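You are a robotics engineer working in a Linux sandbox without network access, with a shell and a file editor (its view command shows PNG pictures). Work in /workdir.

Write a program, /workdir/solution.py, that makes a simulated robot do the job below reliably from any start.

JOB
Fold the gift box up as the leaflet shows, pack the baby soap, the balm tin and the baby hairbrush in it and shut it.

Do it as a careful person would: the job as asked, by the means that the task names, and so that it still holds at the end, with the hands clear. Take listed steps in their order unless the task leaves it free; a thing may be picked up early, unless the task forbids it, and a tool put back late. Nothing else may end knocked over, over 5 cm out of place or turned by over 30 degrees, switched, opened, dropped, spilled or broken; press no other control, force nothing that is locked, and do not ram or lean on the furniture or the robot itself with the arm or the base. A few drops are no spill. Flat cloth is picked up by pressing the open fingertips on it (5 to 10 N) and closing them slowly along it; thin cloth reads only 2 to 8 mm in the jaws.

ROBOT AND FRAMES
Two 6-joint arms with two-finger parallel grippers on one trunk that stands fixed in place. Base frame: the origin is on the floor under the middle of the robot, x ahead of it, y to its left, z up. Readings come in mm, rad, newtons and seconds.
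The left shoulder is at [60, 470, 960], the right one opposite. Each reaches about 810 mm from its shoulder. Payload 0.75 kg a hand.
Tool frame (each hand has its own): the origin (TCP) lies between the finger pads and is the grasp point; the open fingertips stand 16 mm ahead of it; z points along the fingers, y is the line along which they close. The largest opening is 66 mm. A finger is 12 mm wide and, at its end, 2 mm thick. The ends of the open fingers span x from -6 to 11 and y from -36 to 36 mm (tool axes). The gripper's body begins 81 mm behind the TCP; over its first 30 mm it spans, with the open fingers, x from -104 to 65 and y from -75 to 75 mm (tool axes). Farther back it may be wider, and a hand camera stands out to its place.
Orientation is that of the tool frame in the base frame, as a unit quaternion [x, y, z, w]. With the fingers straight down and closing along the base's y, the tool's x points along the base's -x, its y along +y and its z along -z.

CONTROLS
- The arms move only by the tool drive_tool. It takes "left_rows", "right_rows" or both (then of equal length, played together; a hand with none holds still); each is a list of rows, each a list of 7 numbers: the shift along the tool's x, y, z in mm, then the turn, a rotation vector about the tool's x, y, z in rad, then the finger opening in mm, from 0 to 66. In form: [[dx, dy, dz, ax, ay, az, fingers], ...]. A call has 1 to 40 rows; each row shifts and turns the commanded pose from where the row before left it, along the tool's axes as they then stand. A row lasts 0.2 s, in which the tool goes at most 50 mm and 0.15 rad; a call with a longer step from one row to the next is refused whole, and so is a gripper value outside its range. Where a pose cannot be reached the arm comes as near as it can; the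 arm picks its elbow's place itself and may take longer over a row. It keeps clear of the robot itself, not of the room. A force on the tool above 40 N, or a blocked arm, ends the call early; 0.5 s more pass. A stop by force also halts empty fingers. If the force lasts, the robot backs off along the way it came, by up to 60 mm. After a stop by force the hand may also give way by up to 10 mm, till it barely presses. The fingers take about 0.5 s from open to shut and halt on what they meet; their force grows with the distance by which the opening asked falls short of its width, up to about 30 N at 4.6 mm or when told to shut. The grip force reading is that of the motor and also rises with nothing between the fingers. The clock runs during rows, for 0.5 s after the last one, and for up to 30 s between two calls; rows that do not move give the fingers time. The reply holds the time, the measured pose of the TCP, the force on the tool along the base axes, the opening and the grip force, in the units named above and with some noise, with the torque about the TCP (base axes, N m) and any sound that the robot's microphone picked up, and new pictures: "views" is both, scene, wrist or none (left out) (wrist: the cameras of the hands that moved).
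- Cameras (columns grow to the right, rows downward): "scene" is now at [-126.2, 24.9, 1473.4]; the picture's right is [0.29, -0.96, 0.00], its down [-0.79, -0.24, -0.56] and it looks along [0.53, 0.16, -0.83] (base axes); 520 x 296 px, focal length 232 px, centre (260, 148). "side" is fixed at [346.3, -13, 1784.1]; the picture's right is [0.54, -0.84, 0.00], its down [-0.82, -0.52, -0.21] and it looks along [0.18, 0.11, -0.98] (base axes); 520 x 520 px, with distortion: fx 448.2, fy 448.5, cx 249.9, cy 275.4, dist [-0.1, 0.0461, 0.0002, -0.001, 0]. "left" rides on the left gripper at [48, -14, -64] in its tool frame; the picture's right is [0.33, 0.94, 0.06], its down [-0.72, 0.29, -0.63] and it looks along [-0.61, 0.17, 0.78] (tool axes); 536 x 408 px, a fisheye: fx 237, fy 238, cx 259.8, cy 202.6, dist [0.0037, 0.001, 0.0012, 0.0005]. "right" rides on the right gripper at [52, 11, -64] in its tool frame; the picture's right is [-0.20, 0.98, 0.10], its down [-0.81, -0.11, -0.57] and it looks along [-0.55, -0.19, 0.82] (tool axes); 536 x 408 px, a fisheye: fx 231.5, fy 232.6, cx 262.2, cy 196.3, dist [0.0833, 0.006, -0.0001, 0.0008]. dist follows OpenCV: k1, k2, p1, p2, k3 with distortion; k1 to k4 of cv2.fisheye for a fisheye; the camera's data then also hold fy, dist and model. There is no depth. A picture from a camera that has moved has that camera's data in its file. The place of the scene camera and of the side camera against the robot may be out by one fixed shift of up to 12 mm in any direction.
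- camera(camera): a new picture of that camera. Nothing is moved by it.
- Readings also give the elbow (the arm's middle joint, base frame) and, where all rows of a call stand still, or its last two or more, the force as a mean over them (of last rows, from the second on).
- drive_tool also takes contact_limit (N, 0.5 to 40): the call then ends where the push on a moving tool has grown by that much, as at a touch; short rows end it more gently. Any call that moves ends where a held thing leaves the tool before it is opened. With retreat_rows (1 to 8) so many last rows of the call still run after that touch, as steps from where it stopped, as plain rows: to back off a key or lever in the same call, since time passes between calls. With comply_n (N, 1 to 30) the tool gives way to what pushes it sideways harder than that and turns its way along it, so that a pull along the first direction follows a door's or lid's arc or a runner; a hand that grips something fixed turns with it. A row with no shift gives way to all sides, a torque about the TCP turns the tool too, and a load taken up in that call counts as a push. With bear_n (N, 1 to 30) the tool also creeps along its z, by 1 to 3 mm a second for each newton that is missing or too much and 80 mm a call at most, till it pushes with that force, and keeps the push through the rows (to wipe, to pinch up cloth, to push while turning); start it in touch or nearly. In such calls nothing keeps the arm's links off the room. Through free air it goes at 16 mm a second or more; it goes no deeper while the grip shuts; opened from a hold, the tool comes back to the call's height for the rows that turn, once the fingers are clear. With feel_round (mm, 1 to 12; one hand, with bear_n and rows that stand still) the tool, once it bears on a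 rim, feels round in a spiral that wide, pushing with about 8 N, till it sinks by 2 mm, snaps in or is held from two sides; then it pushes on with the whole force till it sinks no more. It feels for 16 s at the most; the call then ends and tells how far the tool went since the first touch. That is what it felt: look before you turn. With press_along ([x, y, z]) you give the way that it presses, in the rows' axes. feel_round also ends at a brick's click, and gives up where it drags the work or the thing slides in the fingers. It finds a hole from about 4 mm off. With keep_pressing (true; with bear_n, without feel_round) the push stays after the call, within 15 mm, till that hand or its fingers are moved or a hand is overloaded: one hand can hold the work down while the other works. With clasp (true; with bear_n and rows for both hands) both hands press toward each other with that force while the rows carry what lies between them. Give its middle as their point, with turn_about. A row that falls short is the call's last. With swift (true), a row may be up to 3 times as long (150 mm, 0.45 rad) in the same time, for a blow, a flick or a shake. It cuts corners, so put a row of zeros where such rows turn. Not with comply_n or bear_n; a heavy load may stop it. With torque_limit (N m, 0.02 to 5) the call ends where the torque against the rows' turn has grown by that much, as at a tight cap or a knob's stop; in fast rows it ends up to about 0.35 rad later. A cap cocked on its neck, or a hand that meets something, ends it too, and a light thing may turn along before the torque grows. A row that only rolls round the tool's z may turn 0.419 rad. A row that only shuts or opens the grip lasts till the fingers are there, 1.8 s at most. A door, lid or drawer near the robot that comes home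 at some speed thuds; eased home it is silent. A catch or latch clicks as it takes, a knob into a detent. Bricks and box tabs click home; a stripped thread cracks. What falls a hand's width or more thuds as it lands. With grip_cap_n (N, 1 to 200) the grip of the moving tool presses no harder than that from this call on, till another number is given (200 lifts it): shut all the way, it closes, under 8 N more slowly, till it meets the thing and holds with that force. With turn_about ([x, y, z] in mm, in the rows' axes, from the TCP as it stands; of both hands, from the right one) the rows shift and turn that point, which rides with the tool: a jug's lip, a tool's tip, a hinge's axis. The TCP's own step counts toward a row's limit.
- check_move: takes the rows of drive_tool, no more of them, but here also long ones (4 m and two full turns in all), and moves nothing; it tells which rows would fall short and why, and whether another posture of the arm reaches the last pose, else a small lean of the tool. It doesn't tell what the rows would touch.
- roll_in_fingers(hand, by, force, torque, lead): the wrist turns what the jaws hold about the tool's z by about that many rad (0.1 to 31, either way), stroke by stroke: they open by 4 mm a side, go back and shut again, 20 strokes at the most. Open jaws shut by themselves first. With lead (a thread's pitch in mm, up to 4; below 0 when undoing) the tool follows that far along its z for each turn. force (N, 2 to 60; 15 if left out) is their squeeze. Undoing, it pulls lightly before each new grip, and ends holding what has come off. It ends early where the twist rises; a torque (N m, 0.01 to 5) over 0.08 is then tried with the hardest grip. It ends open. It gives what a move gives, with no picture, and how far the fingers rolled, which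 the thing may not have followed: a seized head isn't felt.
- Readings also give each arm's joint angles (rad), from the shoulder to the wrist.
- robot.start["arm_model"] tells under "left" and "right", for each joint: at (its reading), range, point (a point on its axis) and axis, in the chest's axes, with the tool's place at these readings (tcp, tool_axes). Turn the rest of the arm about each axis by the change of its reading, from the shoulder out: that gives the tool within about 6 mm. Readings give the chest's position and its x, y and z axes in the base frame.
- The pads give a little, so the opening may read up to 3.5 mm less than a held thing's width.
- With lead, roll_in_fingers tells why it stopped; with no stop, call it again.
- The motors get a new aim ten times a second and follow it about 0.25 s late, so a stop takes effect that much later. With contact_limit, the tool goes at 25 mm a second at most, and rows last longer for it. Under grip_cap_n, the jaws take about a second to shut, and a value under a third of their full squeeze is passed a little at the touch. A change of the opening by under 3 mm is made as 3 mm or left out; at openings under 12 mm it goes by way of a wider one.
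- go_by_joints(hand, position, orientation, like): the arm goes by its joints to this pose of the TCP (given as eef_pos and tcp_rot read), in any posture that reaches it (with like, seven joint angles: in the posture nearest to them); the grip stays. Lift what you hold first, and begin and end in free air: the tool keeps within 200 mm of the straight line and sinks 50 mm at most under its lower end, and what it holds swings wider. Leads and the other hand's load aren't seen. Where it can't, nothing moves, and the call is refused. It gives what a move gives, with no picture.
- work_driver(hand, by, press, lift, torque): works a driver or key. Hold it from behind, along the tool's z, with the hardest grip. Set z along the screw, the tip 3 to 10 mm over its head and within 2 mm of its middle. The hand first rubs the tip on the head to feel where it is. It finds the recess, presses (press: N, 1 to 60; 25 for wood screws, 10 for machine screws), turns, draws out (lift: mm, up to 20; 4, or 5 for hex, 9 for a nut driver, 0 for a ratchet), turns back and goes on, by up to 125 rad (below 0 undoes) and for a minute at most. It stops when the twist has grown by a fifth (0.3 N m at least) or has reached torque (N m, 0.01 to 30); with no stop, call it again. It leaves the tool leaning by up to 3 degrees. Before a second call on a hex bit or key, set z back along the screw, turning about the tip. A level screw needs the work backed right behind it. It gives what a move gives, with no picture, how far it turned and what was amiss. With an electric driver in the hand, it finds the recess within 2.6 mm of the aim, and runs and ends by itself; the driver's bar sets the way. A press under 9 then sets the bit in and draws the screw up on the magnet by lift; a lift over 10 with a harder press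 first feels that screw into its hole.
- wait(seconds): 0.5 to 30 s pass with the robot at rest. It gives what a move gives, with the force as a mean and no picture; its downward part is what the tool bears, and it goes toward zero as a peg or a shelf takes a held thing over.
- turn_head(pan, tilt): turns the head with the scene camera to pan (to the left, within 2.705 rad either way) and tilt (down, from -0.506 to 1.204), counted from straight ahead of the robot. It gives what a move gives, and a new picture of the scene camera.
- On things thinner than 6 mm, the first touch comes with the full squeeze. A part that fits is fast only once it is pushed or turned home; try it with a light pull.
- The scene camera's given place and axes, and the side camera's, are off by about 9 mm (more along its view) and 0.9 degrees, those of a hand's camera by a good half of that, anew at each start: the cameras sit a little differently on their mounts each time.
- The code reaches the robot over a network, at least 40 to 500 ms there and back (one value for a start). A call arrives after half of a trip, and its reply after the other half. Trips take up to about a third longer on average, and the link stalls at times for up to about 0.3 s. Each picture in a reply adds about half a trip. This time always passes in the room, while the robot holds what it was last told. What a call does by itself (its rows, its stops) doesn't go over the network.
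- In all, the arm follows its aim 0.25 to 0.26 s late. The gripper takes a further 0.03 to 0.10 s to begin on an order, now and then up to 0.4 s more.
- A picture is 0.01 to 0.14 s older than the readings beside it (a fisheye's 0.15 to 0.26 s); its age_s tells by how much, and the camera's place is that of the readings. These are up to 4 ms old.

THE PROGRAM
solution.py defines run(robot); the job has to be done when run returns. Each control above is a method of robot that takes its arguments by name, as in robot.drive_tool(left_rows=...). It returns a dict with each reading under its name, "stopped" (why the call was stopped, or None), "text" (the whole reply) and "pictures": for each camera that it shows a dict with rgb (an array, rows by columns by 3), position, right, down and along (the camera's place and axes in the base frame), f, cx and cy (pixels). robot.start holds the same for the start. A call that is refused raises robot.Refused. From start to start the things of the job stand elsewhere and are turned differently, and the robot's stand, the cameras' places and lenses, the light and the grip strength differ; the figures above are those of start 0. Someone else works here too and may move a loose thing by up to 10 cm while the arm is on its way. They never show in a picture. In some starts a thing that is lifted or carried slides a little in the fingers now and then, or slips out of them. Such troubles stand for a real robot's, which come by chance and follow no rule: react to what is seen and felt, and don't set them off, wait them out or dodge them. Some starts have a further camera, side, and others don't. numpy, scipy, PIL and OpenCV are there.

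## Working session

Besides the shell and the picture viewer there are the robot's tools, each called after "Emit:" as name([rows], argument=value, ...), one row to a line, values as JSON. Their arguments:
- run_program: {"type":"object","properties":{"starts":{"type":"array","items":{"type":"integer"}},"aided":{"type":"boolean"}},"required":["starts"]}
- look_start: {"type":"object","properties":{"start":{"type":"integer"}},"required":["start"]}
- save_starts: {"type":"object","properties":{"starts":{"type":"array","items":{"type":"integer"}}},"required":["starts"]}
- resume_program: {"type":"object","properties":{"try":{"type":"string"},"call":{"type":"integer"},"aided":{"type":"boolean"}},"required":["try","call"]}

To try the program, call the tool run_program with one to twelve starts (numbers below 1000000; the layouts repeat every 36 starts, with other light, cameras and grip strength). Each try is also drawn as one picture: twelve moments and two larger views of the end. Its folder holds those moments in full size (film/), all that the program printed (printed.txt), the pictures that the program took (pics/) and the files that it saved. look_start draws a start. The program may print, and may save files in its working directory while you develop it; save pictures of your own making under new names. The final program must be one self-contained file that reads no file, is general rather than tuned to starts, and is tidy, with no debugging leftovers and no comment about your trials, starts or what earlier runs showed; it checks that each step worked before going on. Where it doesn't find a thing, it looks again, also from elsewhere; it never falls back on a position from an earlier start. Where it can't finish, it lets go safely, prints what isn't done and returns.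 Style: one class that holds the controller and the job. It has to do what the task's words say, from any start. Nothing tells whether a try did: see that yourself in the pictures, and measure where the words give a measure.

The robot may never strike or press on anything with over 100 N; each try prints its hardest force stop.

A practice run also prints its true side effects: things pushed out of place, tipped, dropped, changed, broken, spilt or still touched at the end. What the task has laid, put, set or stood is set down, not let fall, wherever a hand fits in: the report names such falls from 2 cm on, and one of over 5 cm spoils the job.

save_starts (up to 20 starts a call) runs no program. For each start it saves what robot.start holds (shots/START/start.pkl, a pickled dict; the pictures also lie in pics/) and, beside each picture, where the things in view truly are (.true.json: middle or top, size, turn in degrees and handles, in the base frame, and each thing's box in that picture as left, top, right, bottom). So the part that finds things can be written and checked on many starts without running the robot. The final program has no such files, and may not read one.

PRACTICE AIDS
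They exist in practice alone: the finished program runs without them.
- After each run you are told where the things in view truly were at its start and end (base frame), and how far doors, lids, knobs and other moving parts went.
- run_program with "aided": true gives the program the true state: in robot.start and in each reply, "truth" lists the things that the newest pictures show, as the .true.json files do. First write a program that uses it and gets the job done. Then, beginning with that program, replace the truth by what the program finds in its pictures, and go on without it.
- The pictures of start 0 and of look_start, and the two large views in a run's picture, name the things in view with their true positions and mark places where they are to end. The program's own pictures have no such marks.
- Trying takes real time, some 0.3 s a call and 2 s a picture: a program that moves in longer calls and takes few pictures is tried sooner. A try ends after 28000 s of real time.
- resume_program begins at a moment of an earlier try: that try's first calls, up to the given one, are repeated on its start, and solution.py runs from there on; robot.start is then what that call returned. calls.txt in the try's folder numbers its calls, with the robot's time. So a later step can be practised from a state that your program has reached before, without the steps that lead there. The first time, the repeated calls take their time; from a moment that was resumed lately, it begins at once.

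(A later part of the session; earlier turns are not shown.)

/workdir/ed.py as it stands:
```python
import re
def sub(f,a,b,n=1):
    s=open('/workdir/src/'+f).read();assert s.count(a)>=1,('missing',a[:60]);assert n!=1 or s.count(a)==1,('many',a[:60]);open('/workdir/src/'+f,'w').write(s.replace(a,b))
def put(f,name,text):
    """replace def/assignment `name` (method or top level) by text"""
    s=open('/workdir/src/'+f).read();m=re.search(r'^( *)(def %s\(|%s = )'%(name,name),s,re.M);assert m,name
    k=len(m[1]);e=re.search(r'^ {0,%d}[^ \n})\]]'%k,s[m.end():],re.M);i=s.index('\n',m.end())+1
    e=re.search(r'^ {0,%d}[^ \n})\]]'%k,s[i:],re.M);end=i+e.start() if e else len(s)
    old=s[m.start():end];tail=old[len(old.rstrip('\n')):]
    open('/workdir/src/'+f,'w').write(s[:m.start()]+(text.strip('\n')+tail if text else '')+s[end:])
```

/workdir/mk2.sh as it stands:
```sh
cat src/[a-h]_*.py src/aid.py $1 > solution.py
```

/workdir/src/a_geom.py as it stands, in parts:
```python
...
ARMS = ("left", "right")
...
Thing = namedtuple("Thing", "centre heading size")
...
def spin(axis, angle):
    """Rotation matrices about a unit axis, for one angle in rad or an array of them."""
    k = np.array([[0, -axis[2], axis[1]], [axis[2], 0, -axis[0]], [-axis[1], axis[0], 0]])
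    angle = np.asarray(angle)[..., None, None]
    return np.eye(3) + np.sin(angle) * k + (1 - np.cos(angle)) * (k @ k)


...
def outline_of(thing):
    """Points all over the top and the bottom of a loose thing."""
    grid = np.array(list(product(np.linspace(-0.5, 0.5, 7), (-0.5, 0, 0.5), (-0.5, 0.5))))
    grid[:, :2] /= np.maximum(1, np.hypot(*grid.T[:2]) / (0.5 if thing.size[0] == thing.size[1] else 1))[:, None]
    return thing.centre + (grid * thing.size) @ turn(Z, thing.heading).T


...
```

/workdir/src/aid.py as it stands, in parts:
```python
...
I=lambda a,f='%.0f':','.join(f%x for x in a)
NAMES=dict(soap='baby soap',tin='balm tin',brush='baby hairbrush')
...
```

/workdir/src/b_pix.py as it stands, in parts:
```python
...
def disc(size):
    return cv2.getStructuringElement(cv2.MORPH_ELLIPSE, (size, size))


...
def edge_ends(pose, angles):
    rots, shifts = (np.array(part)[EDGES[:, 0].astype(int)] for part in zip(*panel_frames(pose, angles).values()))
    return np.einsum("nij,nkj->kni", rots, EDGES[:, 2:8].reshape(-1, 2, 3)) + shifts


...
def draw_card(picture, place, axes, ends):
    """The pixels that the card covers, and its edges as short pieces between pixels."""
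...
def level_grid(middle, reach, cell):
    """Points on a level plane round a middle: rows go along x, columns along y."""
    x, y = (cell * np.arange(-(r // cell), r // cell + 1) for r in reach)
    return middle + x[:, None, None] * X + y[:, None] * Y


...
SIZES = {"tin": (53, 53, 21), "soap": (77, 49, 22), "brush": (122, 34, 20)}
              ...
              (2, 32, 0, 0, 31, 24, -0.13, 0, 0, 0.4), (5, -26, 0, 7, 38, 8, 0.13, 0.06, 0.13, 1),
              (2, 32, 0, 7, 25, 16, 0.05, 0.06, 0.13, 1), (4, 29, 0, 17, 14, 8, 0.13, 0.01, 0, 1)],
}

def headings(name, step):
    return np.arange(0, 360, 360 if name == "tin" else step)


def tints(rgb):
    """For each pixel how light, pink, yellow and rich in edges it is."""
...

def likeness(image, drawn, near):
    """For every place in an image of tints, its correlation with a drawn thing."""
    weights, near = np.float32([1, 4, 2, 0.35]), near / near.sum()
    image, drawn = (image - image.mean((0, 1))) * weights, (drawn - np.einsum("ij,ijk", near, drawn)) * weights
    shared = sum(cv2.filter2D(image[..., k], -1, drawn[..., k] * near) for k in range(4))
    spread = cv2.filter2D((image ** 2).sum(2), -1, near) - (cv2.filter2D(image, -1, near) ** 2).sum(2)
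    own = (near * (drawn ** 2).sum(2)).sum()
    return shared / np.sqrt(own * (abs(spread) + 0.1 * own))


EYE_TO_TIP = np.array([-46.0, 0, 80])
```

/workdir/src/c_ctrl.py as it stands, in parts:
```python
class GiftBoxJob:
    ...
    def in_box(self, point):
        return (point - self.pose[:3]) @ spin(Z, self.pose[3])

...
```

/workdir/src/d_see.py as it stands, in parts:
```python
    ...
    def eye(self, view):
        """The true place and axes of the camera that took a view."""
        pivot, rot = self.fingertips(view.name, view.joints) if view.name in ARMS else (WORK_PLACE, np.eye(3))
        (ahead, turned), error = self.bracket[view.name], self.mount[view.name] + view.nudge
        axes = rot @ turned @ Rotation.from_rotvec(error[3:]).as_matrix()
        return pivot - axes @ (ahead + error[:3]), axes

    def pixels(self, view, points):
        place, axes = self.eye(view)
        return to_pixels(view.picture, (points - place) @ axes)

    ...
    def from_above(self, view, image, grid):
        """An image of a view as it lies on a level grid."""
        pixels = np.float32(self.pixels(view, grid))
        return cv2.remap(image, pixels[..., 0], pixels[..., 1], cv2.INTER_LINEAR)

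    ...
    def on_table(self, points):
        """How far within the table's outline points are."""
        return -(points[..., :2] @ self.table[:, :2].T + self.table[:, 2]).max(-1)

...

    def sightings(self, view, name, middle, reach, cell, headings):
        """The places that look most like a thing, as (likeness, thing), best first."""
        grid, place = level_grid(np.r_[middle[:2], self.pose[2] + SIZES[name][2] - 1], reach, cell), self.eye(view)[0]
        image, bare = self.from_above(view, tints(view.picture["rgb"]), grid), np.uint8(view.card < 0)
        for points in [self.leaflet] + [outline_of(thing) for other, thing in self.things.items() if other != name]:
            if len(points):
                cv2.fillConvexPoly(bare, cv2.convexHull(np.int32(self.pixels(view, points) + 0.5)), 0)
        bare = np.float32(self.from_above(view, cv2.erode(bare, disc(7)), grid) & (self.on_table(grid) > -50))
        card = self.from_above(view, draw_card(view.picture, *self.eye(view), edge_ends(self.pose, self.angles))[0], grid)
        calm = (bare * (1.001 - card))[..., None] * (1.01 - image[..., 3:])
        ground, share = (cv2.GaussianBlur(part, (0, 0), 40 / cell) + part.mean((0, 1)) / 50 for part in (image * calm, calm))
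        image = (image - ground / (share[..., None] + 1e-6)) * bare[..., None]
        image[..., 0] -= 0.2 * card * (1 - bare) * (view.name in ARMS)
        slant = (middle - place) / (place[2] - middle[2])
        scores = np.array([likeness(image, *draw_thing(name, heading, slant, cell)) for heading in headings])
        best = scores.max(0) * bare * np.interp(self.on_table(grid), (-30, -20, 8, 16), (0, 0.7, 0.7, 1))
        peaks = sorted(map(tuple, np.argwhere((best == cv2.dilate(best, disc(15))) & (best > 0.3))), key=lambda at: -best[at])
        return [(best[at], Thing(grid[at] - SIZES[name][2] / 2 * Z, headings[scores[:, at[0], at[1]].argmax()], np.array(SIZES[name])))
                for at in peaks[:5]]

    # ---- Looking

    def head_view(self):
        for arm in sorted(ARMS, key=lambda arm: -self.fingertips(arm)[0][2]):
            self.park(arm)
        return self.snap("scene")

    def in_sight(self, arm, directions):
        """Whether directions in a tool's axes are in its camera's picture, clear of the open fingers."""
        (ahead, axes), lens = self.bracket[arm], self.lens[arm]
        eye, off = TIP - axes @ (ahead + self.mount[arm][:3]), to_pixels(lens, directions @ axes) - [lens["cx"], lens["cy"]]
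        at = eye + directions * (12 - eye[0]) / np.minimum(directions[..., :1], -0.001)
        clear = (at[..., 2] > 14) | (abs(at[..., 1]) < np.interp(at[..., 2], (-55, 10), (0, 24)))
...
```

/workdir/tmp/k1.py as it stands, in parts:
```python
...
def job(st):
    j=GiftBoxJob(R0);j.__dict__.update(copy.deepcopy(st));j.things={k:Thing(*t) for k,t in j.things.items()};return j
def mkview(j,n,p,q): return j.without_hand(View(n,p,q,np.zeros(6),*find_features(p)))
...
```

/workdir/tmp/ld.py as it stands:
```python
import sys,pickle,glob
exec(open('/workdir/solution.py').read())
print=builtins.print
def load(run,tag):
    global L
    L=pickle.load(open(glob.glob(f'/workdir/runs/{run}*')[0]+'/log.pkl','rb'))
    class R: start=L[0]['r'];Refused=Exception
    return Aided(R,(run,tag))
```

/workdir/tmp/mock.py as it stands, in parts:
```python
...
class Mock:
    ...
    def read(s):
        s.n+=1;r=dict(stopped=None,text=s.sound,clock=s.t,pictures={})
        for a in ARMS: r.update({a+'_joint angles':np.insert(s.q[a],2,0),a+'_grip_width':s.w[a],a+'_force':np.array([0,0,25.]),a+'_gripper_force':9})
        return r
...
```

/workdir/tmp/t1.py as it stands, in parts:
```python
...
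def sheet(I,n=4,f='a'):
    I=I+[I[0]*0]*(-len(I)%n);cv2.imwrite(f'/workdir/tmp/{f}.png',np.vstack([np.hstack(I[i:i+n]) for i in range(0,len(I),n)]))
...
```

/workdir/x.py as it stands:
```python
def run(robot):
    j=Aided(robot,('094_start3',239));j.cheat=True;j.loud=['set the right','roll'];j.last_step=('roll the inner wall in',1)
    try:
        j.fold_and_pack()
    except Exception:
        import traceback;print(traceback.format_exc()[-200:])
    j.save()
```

```bash
cd /workdir; ls runs | tail -8; ls runs/096*; cat tmp/k1.py tmp/k6.py tmp/ds.py tmp/t1.py
```

```text
092_start6
093_start3
093_start6
094_start14
094_start3
094_start6
095_start3
096_start3
calls.txt
film
film.png
log.pkl
out.txt
pics
printed.txt
solution.py
__name__='x';exec(open('/workdir/tmp/t1.py').read())
class R0: start=pickle.load(open('/workdir/shots/0/start.pkl','rb'));Refused=Exception
def job(st):
    j=GiftBoxJob(R0);j.__dict__.update(copy.deepcopy(st));j.things={k:Thing(*t) for k,t in j.things.items()};return j
def mkview(j,n,p,q): return j.without_hand(View(n,p,q,np.zeros(6),*find_features(p)))
def looks(pat='*'):
    for f in sorted(glob.glob(f'/workdir/tmp/ds/look_{pat}.pkl')):
        st,V,moved,T,head=pickle.load(open(f,'rb'));j=job(st)
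        yield f[21:-4],j,[mkview(j,*v) for v in V if v[0]!='scene'],moved,{**j.angles,**{tname(n):t['now'] for n,t in T.items() if 'now' in t}},mkview(j,'scene',head,None)
def overlay(j,v,k=1):
    im=cv2.resize((255*(v.picture['rgb'][:,:,::-1]/255.)**.6).astype(np.uint8),None,fx=k,fy=k,interpolation=cv2.INTER_CUBIC)
    _,P=draw_card(v.picture,*j.eye(v),edge_ends(j.pose,j.angles))
    for p in P[EDGES[STEP_EDGE,1]==0]: cv2.circle(im,tuple(np.int32((p[0]+.5)*k)),0,(0,255,255))
    for p in v.dots: cv2.circle(im,tuple(np.int32((p+.5)*k)),1,(0,0,255))
    for p in v.rims: cv2.circle(im,tuple(np.int32((p[:2]+.5)*k)),0,(255,0,255))
    return im
exec(open('/workdir/tmp/k1.py').read())
N=0;t=time.time()
for n,j,V,moved,A,head in looks(*sys.argv[1:]):
    moved={'inner wall':('inner wall',),'front wall':('front wall',*EARS),'back wall':('back wall',)+('flap',)*('flap' in moved)}.get(moved[0],moved) if moved else ()
    if hasattr(j,'was'): j.pose=j.was.copy()
    it=iter(V);j.head_view=lambda:head;j.hand_view=lambda*a:next(it);j.look(*moved);N+=1
    bad=[f"{short(k)}={a:.0f}/{A[k]:.0f}" for k,a in j.angles.items() if abs(a-A[k])>3.5 and k not in CHAIN[1:]]
    e=j.front_edge();j.angles=A;e=e-j.front_edge()
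    if np.linalg.norm(e)>3: bad.append('edge '+I(e))
    if bad: print(n,*map(short,moved),':',*bad)
print(N,time.time()-t)
# collect look / spot samples from runs into tmp/ds/
import pickle,glob,sys,os
os.makedirs('/workdir/tmp/ds',exist_ok=True)
for d in sorted(sum((glob.glob(f'/workdir/runs/{r}*') for r in sys.argv[1:]),[])):
    try: L=pickle.load(open(d+'/log.pkl','rb'))
    except Exception: continue
    n=os.path.basename(d).replace('start','')
    for i,e in enumerate(L):
        if 'before' in e and 'state' in e: pickle.dump((e['before'],e['views'],e['moved'],e['state']['T'],[x['r']['pictures']['scene'] for x in L[:i] if 'scene' in x['r'].get('pictures',{})][-1]),open(f'/workdir/tmp/ds/look_{n}_{e["call"]:04d}.pkl','wb'))
        for k,s in enumerate(e.get('spots',[])): pickle.dump(s,open(f'/workdir/tmp/ds/spot_{n}_{i:04d}_{k}.pkl','wb'))
exec(open('/workdir/tmp/ld.py').read())
def jobs(pat='091*'):
    for d in sorted(glob.glob('/workdir/runs/'+pat)):
        L=pickle.load(open(d+'/log.pkl','rb'))
        class R: start=L[0]['r'];Refused=Exception
        j=GiftBoxJob(R);T={}
        for e in L[:9]: T.update({t['name']:t for t in e['r'].get('truth') or []})
        pic=[e for e in L if e['tag']=='camera' and 'scene' in e['r']['pictures']][0]['r']['pictures']['scene']
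        sc=j.view_of('scene',pic);j.pose=np.array([0,0,740.,0]);s=j.find_box(sc)
        b=T['gift box'];j.err=np.r_[j.pose[:3]-b['centre'],np.degrees(j.pose[3])-b['yaw']];j.score=s
        yield int(d.split('start')[1]),j,sc,T,L
def sheet(I,n=4,f='a'):
    I=I+[I[0]*0]*(-len(I)%n);cv2.imwrite(f'/workdir/tmp/{f}.png',np.vstack([np.hstack(I[i:i+n]) for i in range(0,len(I),n)]))
if __name__=='__main__':
    I=[]
    for st,j,sc,T,L in jobs():
        print(st,'%.2f'%j.score,j.err,sc.picture['f'])
        f=sc.picture['f'];k=2.0*213/f
        im=cv2.warpAffine(sc.picture['rgb'][:,:,::-1],np.array([[k,0,270-260*k],[0,k,265-148*k]]),(540,340),flags=cv2.INTER_CUBIC);cv2.putText(im,str(st),(3,14),0,.5,(0,255,255),1);I.append(im)
    sheet(I,3)
import os,json
def shots():
    for st in sorted(map(int,os.listdir('/workdir/shots'))):
        d=pickle.load(open(f'/workdir/shots/{st}/start.pkl','rb'));T={}
        for f in glob.glob(f'/workdir/shots/{st}/pics/*.true.json'):
            t=json.load(open(f));t=t if isinstance(t,list) else t['things'];T.update({x['name']:x for x in t})
        class R: start=d;Refused=Exception
        j=GiftBoxJob(R);sc=j.view_of('scene',d['pictures']['scene']);j.pose=np.array([0,0,740.,0]);j.score=j.find_box(sc)
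        b=T['gift box'];j.err=np.r_[j.pose[:3]-b['centre'],np.degrees(j.pose[3])-b['yaw']]
        yield st,j,sc,T,d
def truecam(j,sc,T):
    b=T['gift box'];p=np.r_[b['centre'],np.radians(b['yaw'])];j.mount['scene'][:3]=(j.pose[:3]-p[:3])@j.eye(sc)[1];j.pose=p
    j.fit([sc],j.arm_unknowns()[:6],(6,4,3,2,2))
NAMES=dict(soap='baby soap',tin='balm tin',brush='baby hairbrush')
def scenes():
    class R: start=pickle.load(open('/workdir/shots/0/start.pkl','rb'));Refused=Exception
    for st,pose,m,pic,T in pickle.load(open('/workdir/tmp/scenes.pkl','rb')):
        j=GiftBoxJob(R);sc=j.view_of('scene',pic);j.pose=pose;j.mount['scene']=m;yield st,j,sc,T,None
```

```bash
cd /workdir && export OMP_NUM_THREADS=1 && sh mk2.sh x.py && cat tmp/ld.py && ls tmp/ds | grep spot && cat > tmp/s1.py <<'E'
exec(open('/workdir/tmp/k1.py').read())
Im=[]
for f in sorted(glob.glob('/workdir/tmp/ds/spot_096*')):
    st,v,name,a=pickle.load(open(f,'rb'));j=job(st);v=mkview(j,*v)
    im=v.picture['rgb'][:,:,::-1].copy();cv2.putText(im,f[-14:-4]+name,(3,14),0,.5,(0,255,255),1);Im.append(im)
print(len(Im));sheet(Im[:6],3)
E
python3 tmp/s1.py
```

```text
import sys,pickle,glob
exec(open('/workdir/solution.py').read())
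print=builtins.print
def load(run,tag):
    global L
    L=pickle.load(open(glob.glob(f'/workdir/runs/{run}*')[0]+'/log.pkl','rb'))
    class R: start=L[0]['r'];Refused=Exception
    return Aided(R,(run,tag))
spot_094_14_0039_0.pkl
spot_094_14_0057_0.pkl
spot_094_14_0079_0.pkl
spot_094_14_0082_0.pkl
spot_094_3_0039_0.pkl
spot_094_6_0039_0.pkl
spot_094_6_0056_0.pkl
spot_094_6_0075_0.pkl
spot_096_3_0849_0.pkl
spot_096_3_0867_0.pkl
spot_096_3_0883_0.pkl
spot_096_3_0886_0.pkl
spot_096_3_0889_0.pkl
spot_096_3_0893_0.pkl
spot_096_3_0912_0.pkl
spot_096_3_0915_0.pkl
spot_096_3_0934_0.pkl
spot_096_3_0937_0.pkl
spot_096_3_0956_0.pkl
spot_096_3_0959_0.pkl
spot_096_3_0962_0.pkl
spot_096_3_0966_0.pkl
14
```

View /workdir/tmp/a.png

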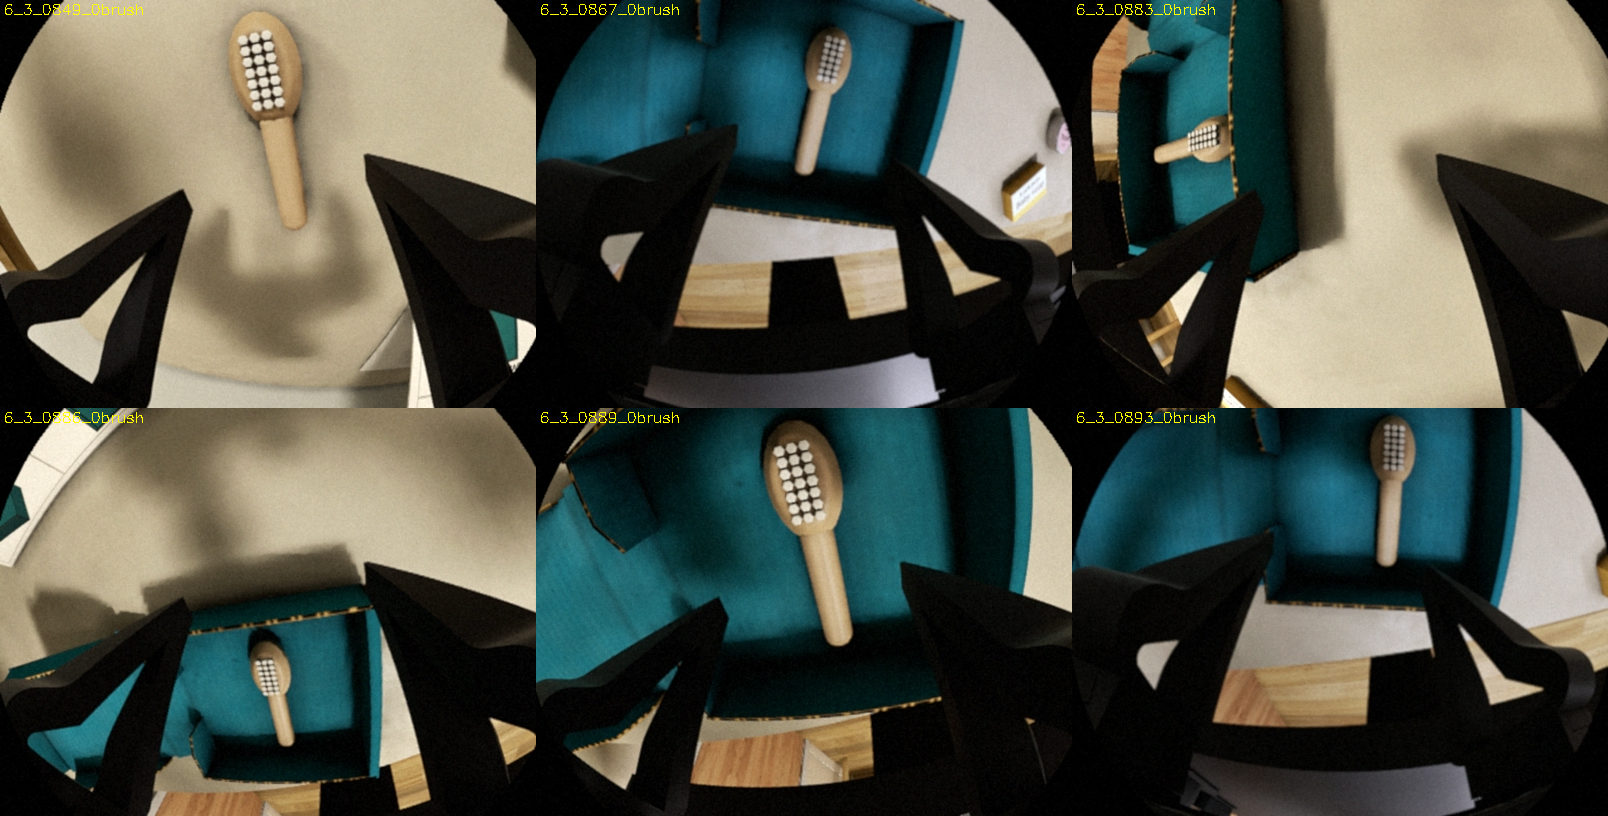

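```bash
cd /workdir && export OMP_NUM_THREADS=1 && for d in runs/094* runs/096*; do echo $d $(stat -c '%y' $d/solution.py | cut -c12-19) $(stat -c '%y' $d/out.txt| cut -c12-19) $(ls -t $d/pics | tail -1 | xargs -I{} stat -c '%y' $d/pics/{} | cut -c12-19) $(tail -1 $d/calls.txt | cut -c1-30); done; df -h /workdir | tail -1; du -sh runs; cat tmp/t4.py; python3 -c "
from scipy.spatial import cKDTree;import numpy as np,scipy;print(scipy.__version__,cKDTree(np.zeros((0,3))).query(np.ones((2,4,3)))[0])"; cat runs/096_start3/out.txt | grep -v '^   ' | cut -c1-130 | head -70
```

```text
runs/094_start14 19:18:07 19:21:19 00:00:00 110 242.7 s drive_tool
runs/094_start3 19:18:02 19:48:46 00:00:00 938 2200.5 s camera
runs/094_start6 19:18:02 19:50:48 00:00:00 981 2414.4 s camera
runs/096_start3 20:05:48 20:45:04 00:00:00 1218 2673.9 s camera
/dev/vda        252G  5.7G   76G   8% /
3.8G	runs
__name__='x';exec(open('/workdir/tmp/t1.py').read())
I=[];B=[];E={n:[] for n in SIZES}
for st,j,sc,T,L in eval(sys.argv[1]):
    t=time.time();j.find_table(sc);j.find_leaflet(sc);s=f'{st} '
    g=level_grid(np.array([480,80,j.pose[2]]),(330,680),4);im=j.from_above(sc,sc.picture['rgb'],g)[::-1,::-1,::-1].copy()
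    P=lambda p:(int((g[-1,-1,1]-p[1])/4),int((g[-1,-1,0]-p[0])/4))
    im[(abs(j.on_table(g))<2.5)[::-1,::-1]]=(0,0,255)
    for p in j.leaflet[:286:13]: cv2.circle(im,P(p),1,(255,0,0),-1)
    for n in('tin','soap','brush'):
        S=j.sightings(sc,n,np.array([450,-50,j.pose[2]]),(260,480),4,np.arange(0,360,360 if n=='tin' else 15))
        tt=T.get(NAMES[n])
        if not tt: continue
        j.things[n]=Thing(np.array(tt['centre']),tt['yaw'],np.array(SIZES[n]))
        if (sample(sc.card,j.pixels(sc,outline_of(j.things[n])))==0).mean()>.1: continue
        if S and np.linalg.norm(S[0][1].centre-tt['centre'])<30:
            j.things[n]=S[0][1];E[n].append(np.r_[(S[0][1].centre-tt['centre'])@turn(Z,tt['yaw']),S[0][0]])
            if len(S)==1 or S[0][0]>S[1][0]+.12: continue
        u=j.pixels(sc,([x[1].centre for x in S if np.linalg.norm(x[1].centre-tt['centre'])>=30]+[np.array(tt['centre'])])[0]);B.append(cv2.putText(cv2.warpAffine(sc.picture['rgb'][:,:,::-1],np.array([[4,0,100-u[0]*4],[0,4,100-u[1]*4]]),(200,200),flags=cv2.INTER_CUBIC),str(st),(3,14),0,.5,(0,255,255),1))
        ok=[x for x in S if np.linalg.norm(x[1].centre-tt['centre'])<30];no=[x[0] for x in S if np.linalg.norm(x[1].centre-tt['centre'])>=30]
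        s+=f"| {n[0]} "+(f"{ok[0][0]:.2f} {np.linalg.norm(ok[0][1].centre-tt['centre']):2.0f} {(ok[0][1].heading-tt['yaw']+180)%360-180 if n!='tin' else 0:4.0f}" if ok else '---')+f" ({max(no+[0]):.2f})"
    print(s) if '|' in s else 0;cv2.putText(im,str(st),(3,14),0,.5,(0,255,255),1);I.append(im)
sheet(I,4 if len(I)<20 else 5)

for n in E: print(n,len(E[n]),np.mean(E[n],0),np.std(E[n],0))
sheet(B,8,'b')1.16.1 [[inf inf inf inf]
 [inf inf inf inf]]
274 set the right side upright 1 right: 285 look rs=91/90 rfe=-41 rbe=-39
300 left side 2 right: 310 look ls=16
324 left side 2 right: 334 look ls=26
348 left side 2 right: 358 look ls=34
369 left side 2 right: 379 look d(3,1,-0,-0) ls=63
393 set the left side upright 1 right: 404 look ls=90 lfe=-34 lbe=-34
419 set the left side upright 1 right: 430 look ls=95 lfe=-41 lbe=-40
443 right front ear 3 right: 454 look rs=82 rfe=97/91
466 right back ear 11 left: 477 look rs=81 rfe=95/91 rbe=94
490 left front ear 8 right: 501 look ls=83 lfe=96/91
515 left back ear 6 left: 526 look ls=78 lbe=94/93
541 inner wall 5 right: 551 look lfe=89/85 wt=-3/0 iw=15/11
568 raise the front wall 2 right: 579 look lfe=90 fw=43 iw=18/23
584 true the right side 0 left: 594 look d(4,-1,-0,-0) rs=92
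599 true the left side 0 left: 609 look d(-8,3,-0,0) ls=92
741 roll the inner wall in 5 right: 752 look d(0,-3,-0,-1) fw=93/90 wt=1/80 iw=100
762 press the tabs home 0 right: 772 look fw=90 wt=77/91 iw=99/88
784 right wing 6 left: 794 look rw=2/0
808 right wing 6 left: 818 look d(-4,2,-0,1) rw=25/18
828 right wing 4 left: 838 look rw=32
850 right wing 4 left: 860 look rw=62/64
872 right wing 4 left: 882 look rw=92
894 right wing 3 left: 904 look rw=100/97
918 left wing 0 left: 928 look d(7,-3,-0,0) lw=23
939 left wing 0 left: 949 look d(4,-2,-0,-0) lw=24/38
960 left wing 0 left: 970 look lw=73/70
984 left wing 0 left: 994 look lw=97/94
1005 flap 0 left: 1015 look flap=18/20
1026 flap 0 left: 1036 look flap=48/34
1048 flap 0 left: 1058 look flap=66
1072 raise the back wall 1 left: 1082 look d(3,1,0,-3) bw=13/25 lid=4/-1
1088 see brush 568,-264,192 0.47 err -4,-5,0
1102 laid brush 414,-28,-17
1106 see brush None 0.44 None
1106 pack the brush 0: 1116 look d(-3,-2,-0,3) rs=95/92
1122 see brush None 0.34 None
1125 see brush 410,-28,344 0.46 err -2,1,1
1128 see brush None 0.00 None
1132 see brush None 0.40 None
1132 pack the brush 0: Setback: the brush is not where it was
1145 look rs=95/92 flap=68/65
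1151 see brush None 0.00 None
1154 see brush None 0.00 None
1154 pack the brush 0: Setback: the brush is not where it was
1167 look rs=95/92 flap=68/65
1173 see brush None 0.00 None
1176 see brush None 0.00 None
1176 pack the brush 0: Setback: the brush is not where it was
1189 look rs=95/92 flap=68/65
1195 see brush None 0.35 None
1198 see brush 410,-28,344 0.46 err -2,1,1
1201 see brush None 0.00 None
1205 see brush None 0.41 None
1205 pack the brush 0: Setback: the brush is not where it was
1218 look flap=68/65
ne 1782, in run
  File "solution.py", line 1699, in fold_and_pack
<run_path>.Setback: could not pack the brush

end 1218 cpu 79
```

```bash
cd /workdir && export OMP_NUM_THREADS=1 && cat > tmp/e1.py <<'E'
import sys;sys.path.insert(0,'/workdir')
from ed import *
put('b_pix.py','likeness','''
def likeness(image, drawn, near):
    """For every place in an image of some channels, its correlation with a drawn thing."""
    near = near / near.sum()
    image, drawn = image - image.mean((0, 1)), drawn - np.einsum("ij,ijk", near, drawn)
    shared = sum(cv2.filter2D(image[..., k], -1, drawn[..., k] * near) for k in range(image.shape[2]))
    spread = cv2.filter2D((image ** 2).sum(2), -1, near) - (np.atleast_3d(cv2.filter2D(image, -1, near)) ** 2).sum(2)
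    own = (near * (drawn ** 2).sum(2)).sum()
    return shared / np.sqrt(own * (abs(spread) + 0.1 * own))
''')
sub('b_pix.py','''def headings(name, step):''','''TINT_WEIGHTS = np.float32([1, 4, 2, 0.35])


def headings(name, step):''')
sub('b_pix.py','''}


TINT_WEIGHTS''','''}
TINT_WEIGHTS''')
put('d_see.py','sightings','''
    def sightings(self, view, name, middle, reach, cell, headings):
        """The places that look most like a thing, as (likeness, thing), best first.

        On the table a thing is known by its tints, on the dark card by its light outline.
        """
        grid, place = level_grid(np.r_[middle[:2], self.pose[2] + SIZES[name][2] - 1], reach, cell), self.eye(view)[0]
        unclaimed = np.ones_like(view.card, np.uint8)
        for points in [self.leaflet] + [outline_of(thing) for other, thing in self.things.items() if other != name]:
            if len(points):
                cv2.fillConvexPoly(unclaimed, cv2.convexHull(np.int32(self.pixels(view, points) + 0.5)), 0)
        cover, _ = draw_card(view.picture, *self.eye(view), edge_ends(self.pose, self.angles))
        image, card, bare, on_card, red = (np.float32(self.from_above(view, layer, grid)) for layer in (
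            tints(view.picture["rgb"]), cover, cv2.erode(unclaimed & (view.card < 0), disc(7)),
            cv2.erode(unclaimed & cover, disc(3)), cv2.morphologyEx(view.picture["rgb"][..., 0], cv2.MORPH_CLOSE, disc(3))))
        bare *= self.on_table(grid) > -50
        calm = (bare * (1.001 - card))[..., None] * (1.01 - image[..., 3:])
        ground, share = (cv2.GaussianBlur(part, (0, 0), 40 / cell) + part.mean((0, 1)) / 50 for part in (image * calm, calm))
        image = (image - ground / (share[..., None] + 1e-6)) * bare[..., None] * TINT_WEIGHTS
        light = cv2.GaussianBlur(on_card * np.clip((red - 30) / 30, 0, 1), (0, 0), 1)
        bare *= np.interp(self.on_table(grid), (-30, -20, 8, 16), (0, 0.7, 0.7, 1))
        scores, slant = [], (middle - place) / (place[2] - middle[2])
        for drawn, near in (draw_thing(name, heading, slant, cell) for heading in headings):
            body = np.clip(2 * drawn[..., 3:] - 1, 0, 1)
            scores.append(np.maximum(likeness(image, drawn * TINT_WEIGHTS, near) * bare,
                                     likeness(light[..., None], body, near) - 0.2))
        scores = np.array(scores)
        best = scores.max(0)
        peaks = sorted(map(tuple, np.argwhere((best == cv2.dilate(best, disc(15))) & (best > 0.3))), key=lambda at: -best[at])
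        return [(best[at], Thing(grid[at] - SIZES[name][2] / 2 * Z, headings[scores[:, at[0], at[1]].argmax()], np.array(SIZES[name])))
                for at in peaks[:5]]
''')
E
python3 tmp/e1.py && sh mk2.sh x.py && cat > tmp/s2.py <<'E'
exec(open('/workdir/tmp/k1.py').read())
for f in sorted(glob.glob('/workdir/tmp/ds/spot_%s*'%(sys.argv[1:]+[''])[0])):
    st,v,name,a=pickle.load(open(f,'rb'));j=job(st);v=mkview(j,*v);T=st['T'];s=f[21:-4];t0=time.time()
    for n in [name]+[n for n in SIZES if n!=name]:
        j.things.pop(name,None)
        R=j.sightings(v,n,a[0],(150,150),3,headings(n,10))[:1]
        F=R and j.sightings(v,n,R[0][1].centre,(90,90),1.5,R[0][1].heading+np.arange(-6,7,2))[:1]
        s+=f' | {n}'
        if F:
            t=F[0][1];tt=T.get(NAMES[n]);b=T.get('gift box');s+=' %.2f %.2f'%(R[0][0],F[0][0])
            if tt and b: s+=' '+I([*(j.in_box(t.centre)-(np.array(tt['centre'])-b['centre'])@spin(Z,j.pose[3]))[:2],(t.heading-tt['yaw']+180)%360-180][:2+(n!='tin')])
    print(s,'%.1fs'%(time.time()-t0))
E
python3 tmp/s2.py
```

```text
094_14_0039_0 | soap 0.75 0.75 -1,-2,-1 | tin | brush 0.31 0.31 103,-206,-90 1.3s
094_14_0057_0 | tin 0.66 0.67 -1,-1 | soap 0.44 0.34 27,-32,-75 | brush 1.3s
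094_14_0079_0 | brush 0.39 0.41 1,-1,0 | tin | soap 0.31 0.35 151,236,-15 1.4s
094_14_0082_0 | brush 0.45 0.48 -3,-1,0 | tin | soap 1.3s
094_3_0039_0 | tin 0.64 0.65 1,2 | soap 0.49 0.40 -26,15,-86 | brush 1.5s
094_6_0039_0 | tin 0.72 0.74 4,2 | soap 0.38 0.37 274,96,-128 | brush 0.38 0.49 -3,4,169 1.5s
094_6_0056_0 | soap 0.72 0.74 -0,1,0 | tin | brush 1.1s
094_6_0075_0 | brush 0.52 0.56 4,0,1 | tin | soap 0.36 0.31 157,317,95 1.3s
096_3_0849_0 | brush 0.42 0.47 -4,-5,0 | tin | soap 0.38 0.39 262,111,-108 1.3s
096_3_0867_0 | brush 0.71 0.71 -2,-4,-1 | tin 0.49 0.43 -52,327 | soap 0.40 0.34 32,289,66 1.4s
096_3_0883_0 | brush 0.49 0.67 -13,1,1 | tin 0.45 0.37 -46,327 | soap 0.37 0.30 31,282,-130 1.4s
096_3_0886_0 | brush 0.48 0.68 -4,1,1 | tin 0.48 0.44 -43,333 | soap 0.36 0.35 36,294,-154 1.4s
096_3_0889_0 | brush 0.71 0.72 -2,1,1 | tin 0.50 0.43 -36,333 | soap 0.39 0.33 44,294,-156 1.4s
096_3_0893_0 | brush 0.72 0.72 1,-1,-1 | tin 0.48 0.43 -35,332 | soap 0.39 0.33 48,289,64 1.4s
096_3_0912_0 | brush | tin | soap 0.50 0.51 21,-298,-32 1.1s
096_3_0915_0 | brush | tin | soap 0.45 0.45 -4,-203,-30 1.1s
096_3_0934_0 | brush | tin | soap 0.30 0.31 17,-252,-34 1.1s
096_3_0937_0 | brush | tin | soap 0.46 0.47 17,-291,-30 1.1s
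096_3_0956_0 | brush 0.47 0.66 -13,1,1 | tin 0.45 0.37 -48,328 | soap 0.37 0.31 33,282,-130 1.5s
096_3_0959_0 | brush 0.48 0.69 -5,0,1 | tin 0.48 0.45 -44,332 | soap 0.37 0.36 36,294,-154 1.5s
096_3_0962_0 | brush 0.71 0.72 -2,1,1 | tin 0.50 0.42 -36,333 | soap 1.5s
096_3_0966_0 | brush 0.71 0.71 2,-2,-1 | tin 0.49 0.44 -34,330 | soap 0.40 0.34 49,288,64 1.5s
```

```bash
cd /workdir && export OMP_NUM_THREADS=1 && cat > tmp/s3.py <<'E'
exec(open('/workdir/tmp/k1.py').read())
rows=[]
for f in ['094_14_0079','094_14_0082','094_6_0075','096_3_0849','096_3_0912']:
    st,v,name,a=pickle.load(open(f'/workdir/tmp/ds/spot_{f}_0.pkl','rb'));j=job(st);v=mkview(j,*v)
    if f[-3:]=='912': name='soap'
    t=j.sightings(v,name,a[0],(150,150),3,headings(name,10))[0][1];t=j.sightings(v,name,t.centre,(90,90),1.5,t.heading+np.arange(-6,7,2))[0][1]
    g=level_grid(np.r_[t.centre[:2],j.pose[2]+19],(93,93),1.5);pl=j.eye(v)[0]
    im=j.from_above(v,tints(v.picture['rgb']),g);rgb=j.from_above(v,v.picture['rgb'],g)
    im-=np.median(im,(0,1));d,n=draw_thing('brush',t.heading,(t.centre-pl)/(pl[2]-t.centre[2]),1.5)
    G=lambda x:np.repeat(np.uint8(np.clip(128+x*250,0,255))[...,None],3,2)
    rows.append(np.hstack([rgb[...,::-1]]+[G(x[...,k]*TINT_WEIGHTS[k]) for k in range(4) for x in (im,d)]))
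cv2.imwrite('/workdir/tmp/a.png',cv2.resize(np.vstack(rows),None,fx=1.2,fy=1.2))
E
python3 tmp/s3.py
```

```text
(no output)
```

View /workdir/tmp/a.png

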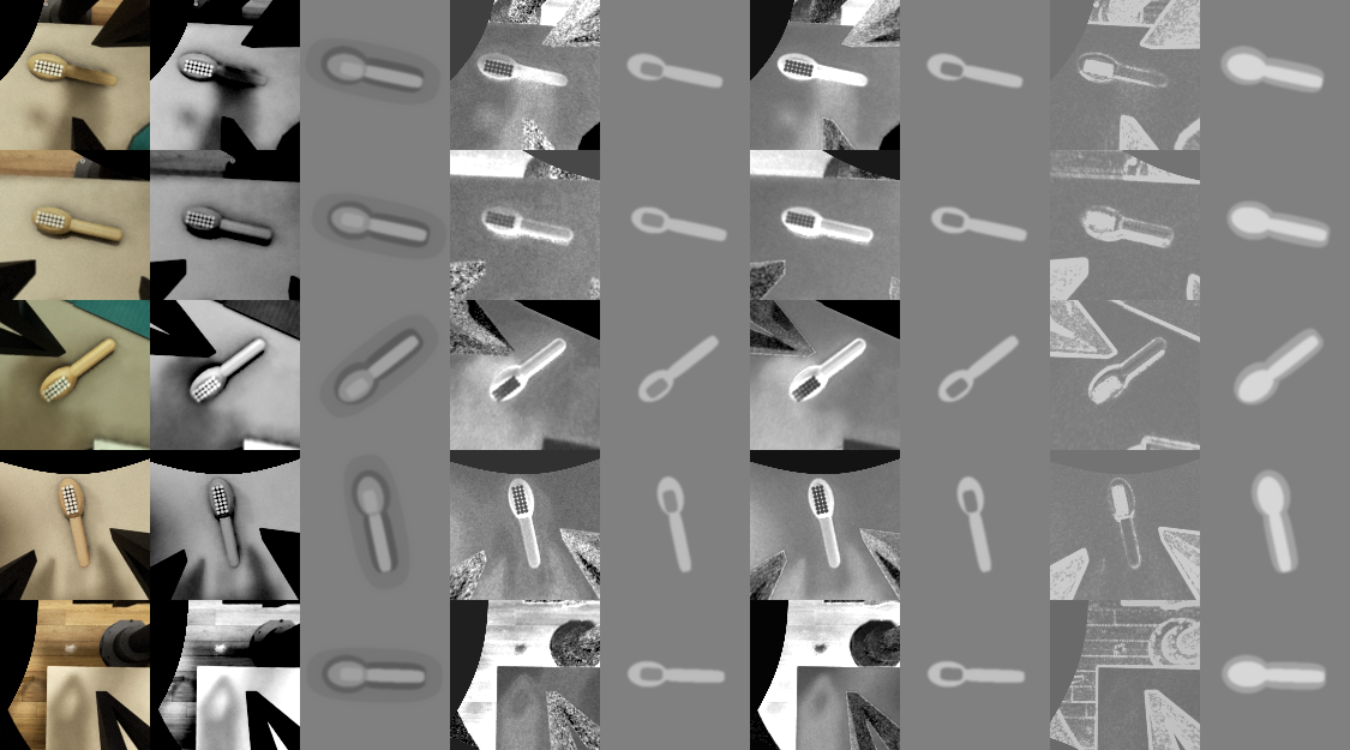

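```bash
cd /workdir && export OMP_NUM_THREADS=1 && cat > tmp/e1.py <<'E'
import sys;sys.path.insert(0,'/workdir')
from ed import *
sub('b_pix.py','TINT_WEIGHTS = np.float32([1, 4, 2, 0.35])\n','')
sub('d_see.py','''        image = (image - ground / (share[..., None] + 1e-6)) * bare[..., None] * TINT_WEIGHTS
''','''        weights = np.float32([0.4 if view.name in ARMS else 1, 4, 2, 0.35])       # a hand casts shadows
        image = (image - ground / (share[..., None] + 1e-6)) * bare[..., None] * weights
''')
sub('d_see.py','drawn * TINT_WEIGHTS','drawn * weights')
sub('b_pix.py','(4, 29, 0, 17, 14, 8, 0.13, 0.01, 0, 1)','(8, 31, 0, 18, 16, 8, 0.13, -0.01, -0.04, 1)')
E
python3 tmp/e1.py && sh mk2.sh x.py && python3 tmp/s2.py | head -17; python3 tmp/t4.py 'scenes()'
```

```text
094_14_0039_0 | soap 0.77 0.76 -1,-2,-1 | tin | brush 0.37 0.37 132,-243,90 1.3s
094_14_0057_0 | tin 0.70 0.70 -1,-1 | soap 0.48 0.34 27,-32,-75 | brush 0.34 0.35 22,14,-162 1.5s
094_14_0079_0 | brush 0.57 0.60 0,-2,0 | tin | soap 0.39 0.41 92,259,75 1.3s
094_14_0082_0 | brush 0.58 0.62 -3,-1,0 | tin | soap 1.3s
094_3_0039_0 | tin 0.70 0.71 1,0 | soap 0.57 0.43 -2,34,-84 | brush 1.5s
094_6_0039_0 | tin 0.73 0.74 4,2 | soap | brush 0.44 0.60 -3,2,169 1.4s
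094_6_0056_0 | soap 0.75 0.77 -0,1,0 | tin | brush 0.31 0.32 -241,-171,163 1.3s
094_6_0075_0 | brush 0.55 0.60 4,0,1 | tin | soap 0.42 0.44 -22,375,129 1.3s
096_3_0849_0 | brush 0.52 0.59 -4,-5,0 | tin | soap 0.39 0.39 256,108,-108 1.3s
096_3_0867_0 | brush 0.71 0.71 -2,-4,-1 | tin 0.49 0.43 -52,327 | soap 0.40 0.34 32,289,66 1.5s
096_3_0883_0 | brush 0.49 0.67 -13,1,1 | tin 0.45 0.37 -46,327 | soap 0.37 0.30 31,282,-130 1.4s
096_3_0886_0 | brush 0.48 0.68 -4,1,1 | tin 0.48 0.44 -43,333 | soap 0.36 0.35 36,294,-154 1.4s
096_3_0889_0 | brush 0.71 0.72 -2,1,1 | tin 0.50 0.43 -36,333 | soap 0.39 0.33 44,294,-156 1.5s
096_3_0893_0 | brush 0.72 0.72 1,-1,-1 | tin 0.48 0.43 -35,332 | soap 0.43 0.32 -62,94,-30 1.4s
096_3_0912_0 | brush | tin | soap 0.54 0.53 21,-300,-30 1.1s
096_3_0915_0 | brush | tin | soap 0.49 0.48 -1,-223,-30 1.1s
096_3_0934_0 | brush | tin | soap 0.38 0.39 15,-251,-32 1.1s
41 | s 0.65  7    3 (0.54)
4 | b 0.49  6    1 (0.42)
5 | s 0.63  4  -12 (0.55)| b 0.48  1 -172 (0.41)
10 | b 0.52  5  -10 (0.46)
27 | s 0.79  4    5 (0.68)
29 | b --- (0.39)
36 | t 0.51  4    0 (0.42)
39 | b 0.39 12  -12 (0.40)
1001 | t 0.49  2    0 (0.39)
tin 56 [-0.35 -0.73  0.57  0.74] [2.94 2.47 0.65 0.1 ]
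soap 55 [ 0.41 -0.24  0.53  0.8 ] [3.43 3.18 0.68 0.06]
brush 39 [1.06 0.11 0.59 0.64] [3.74 2.71 0.49 0.08]
```

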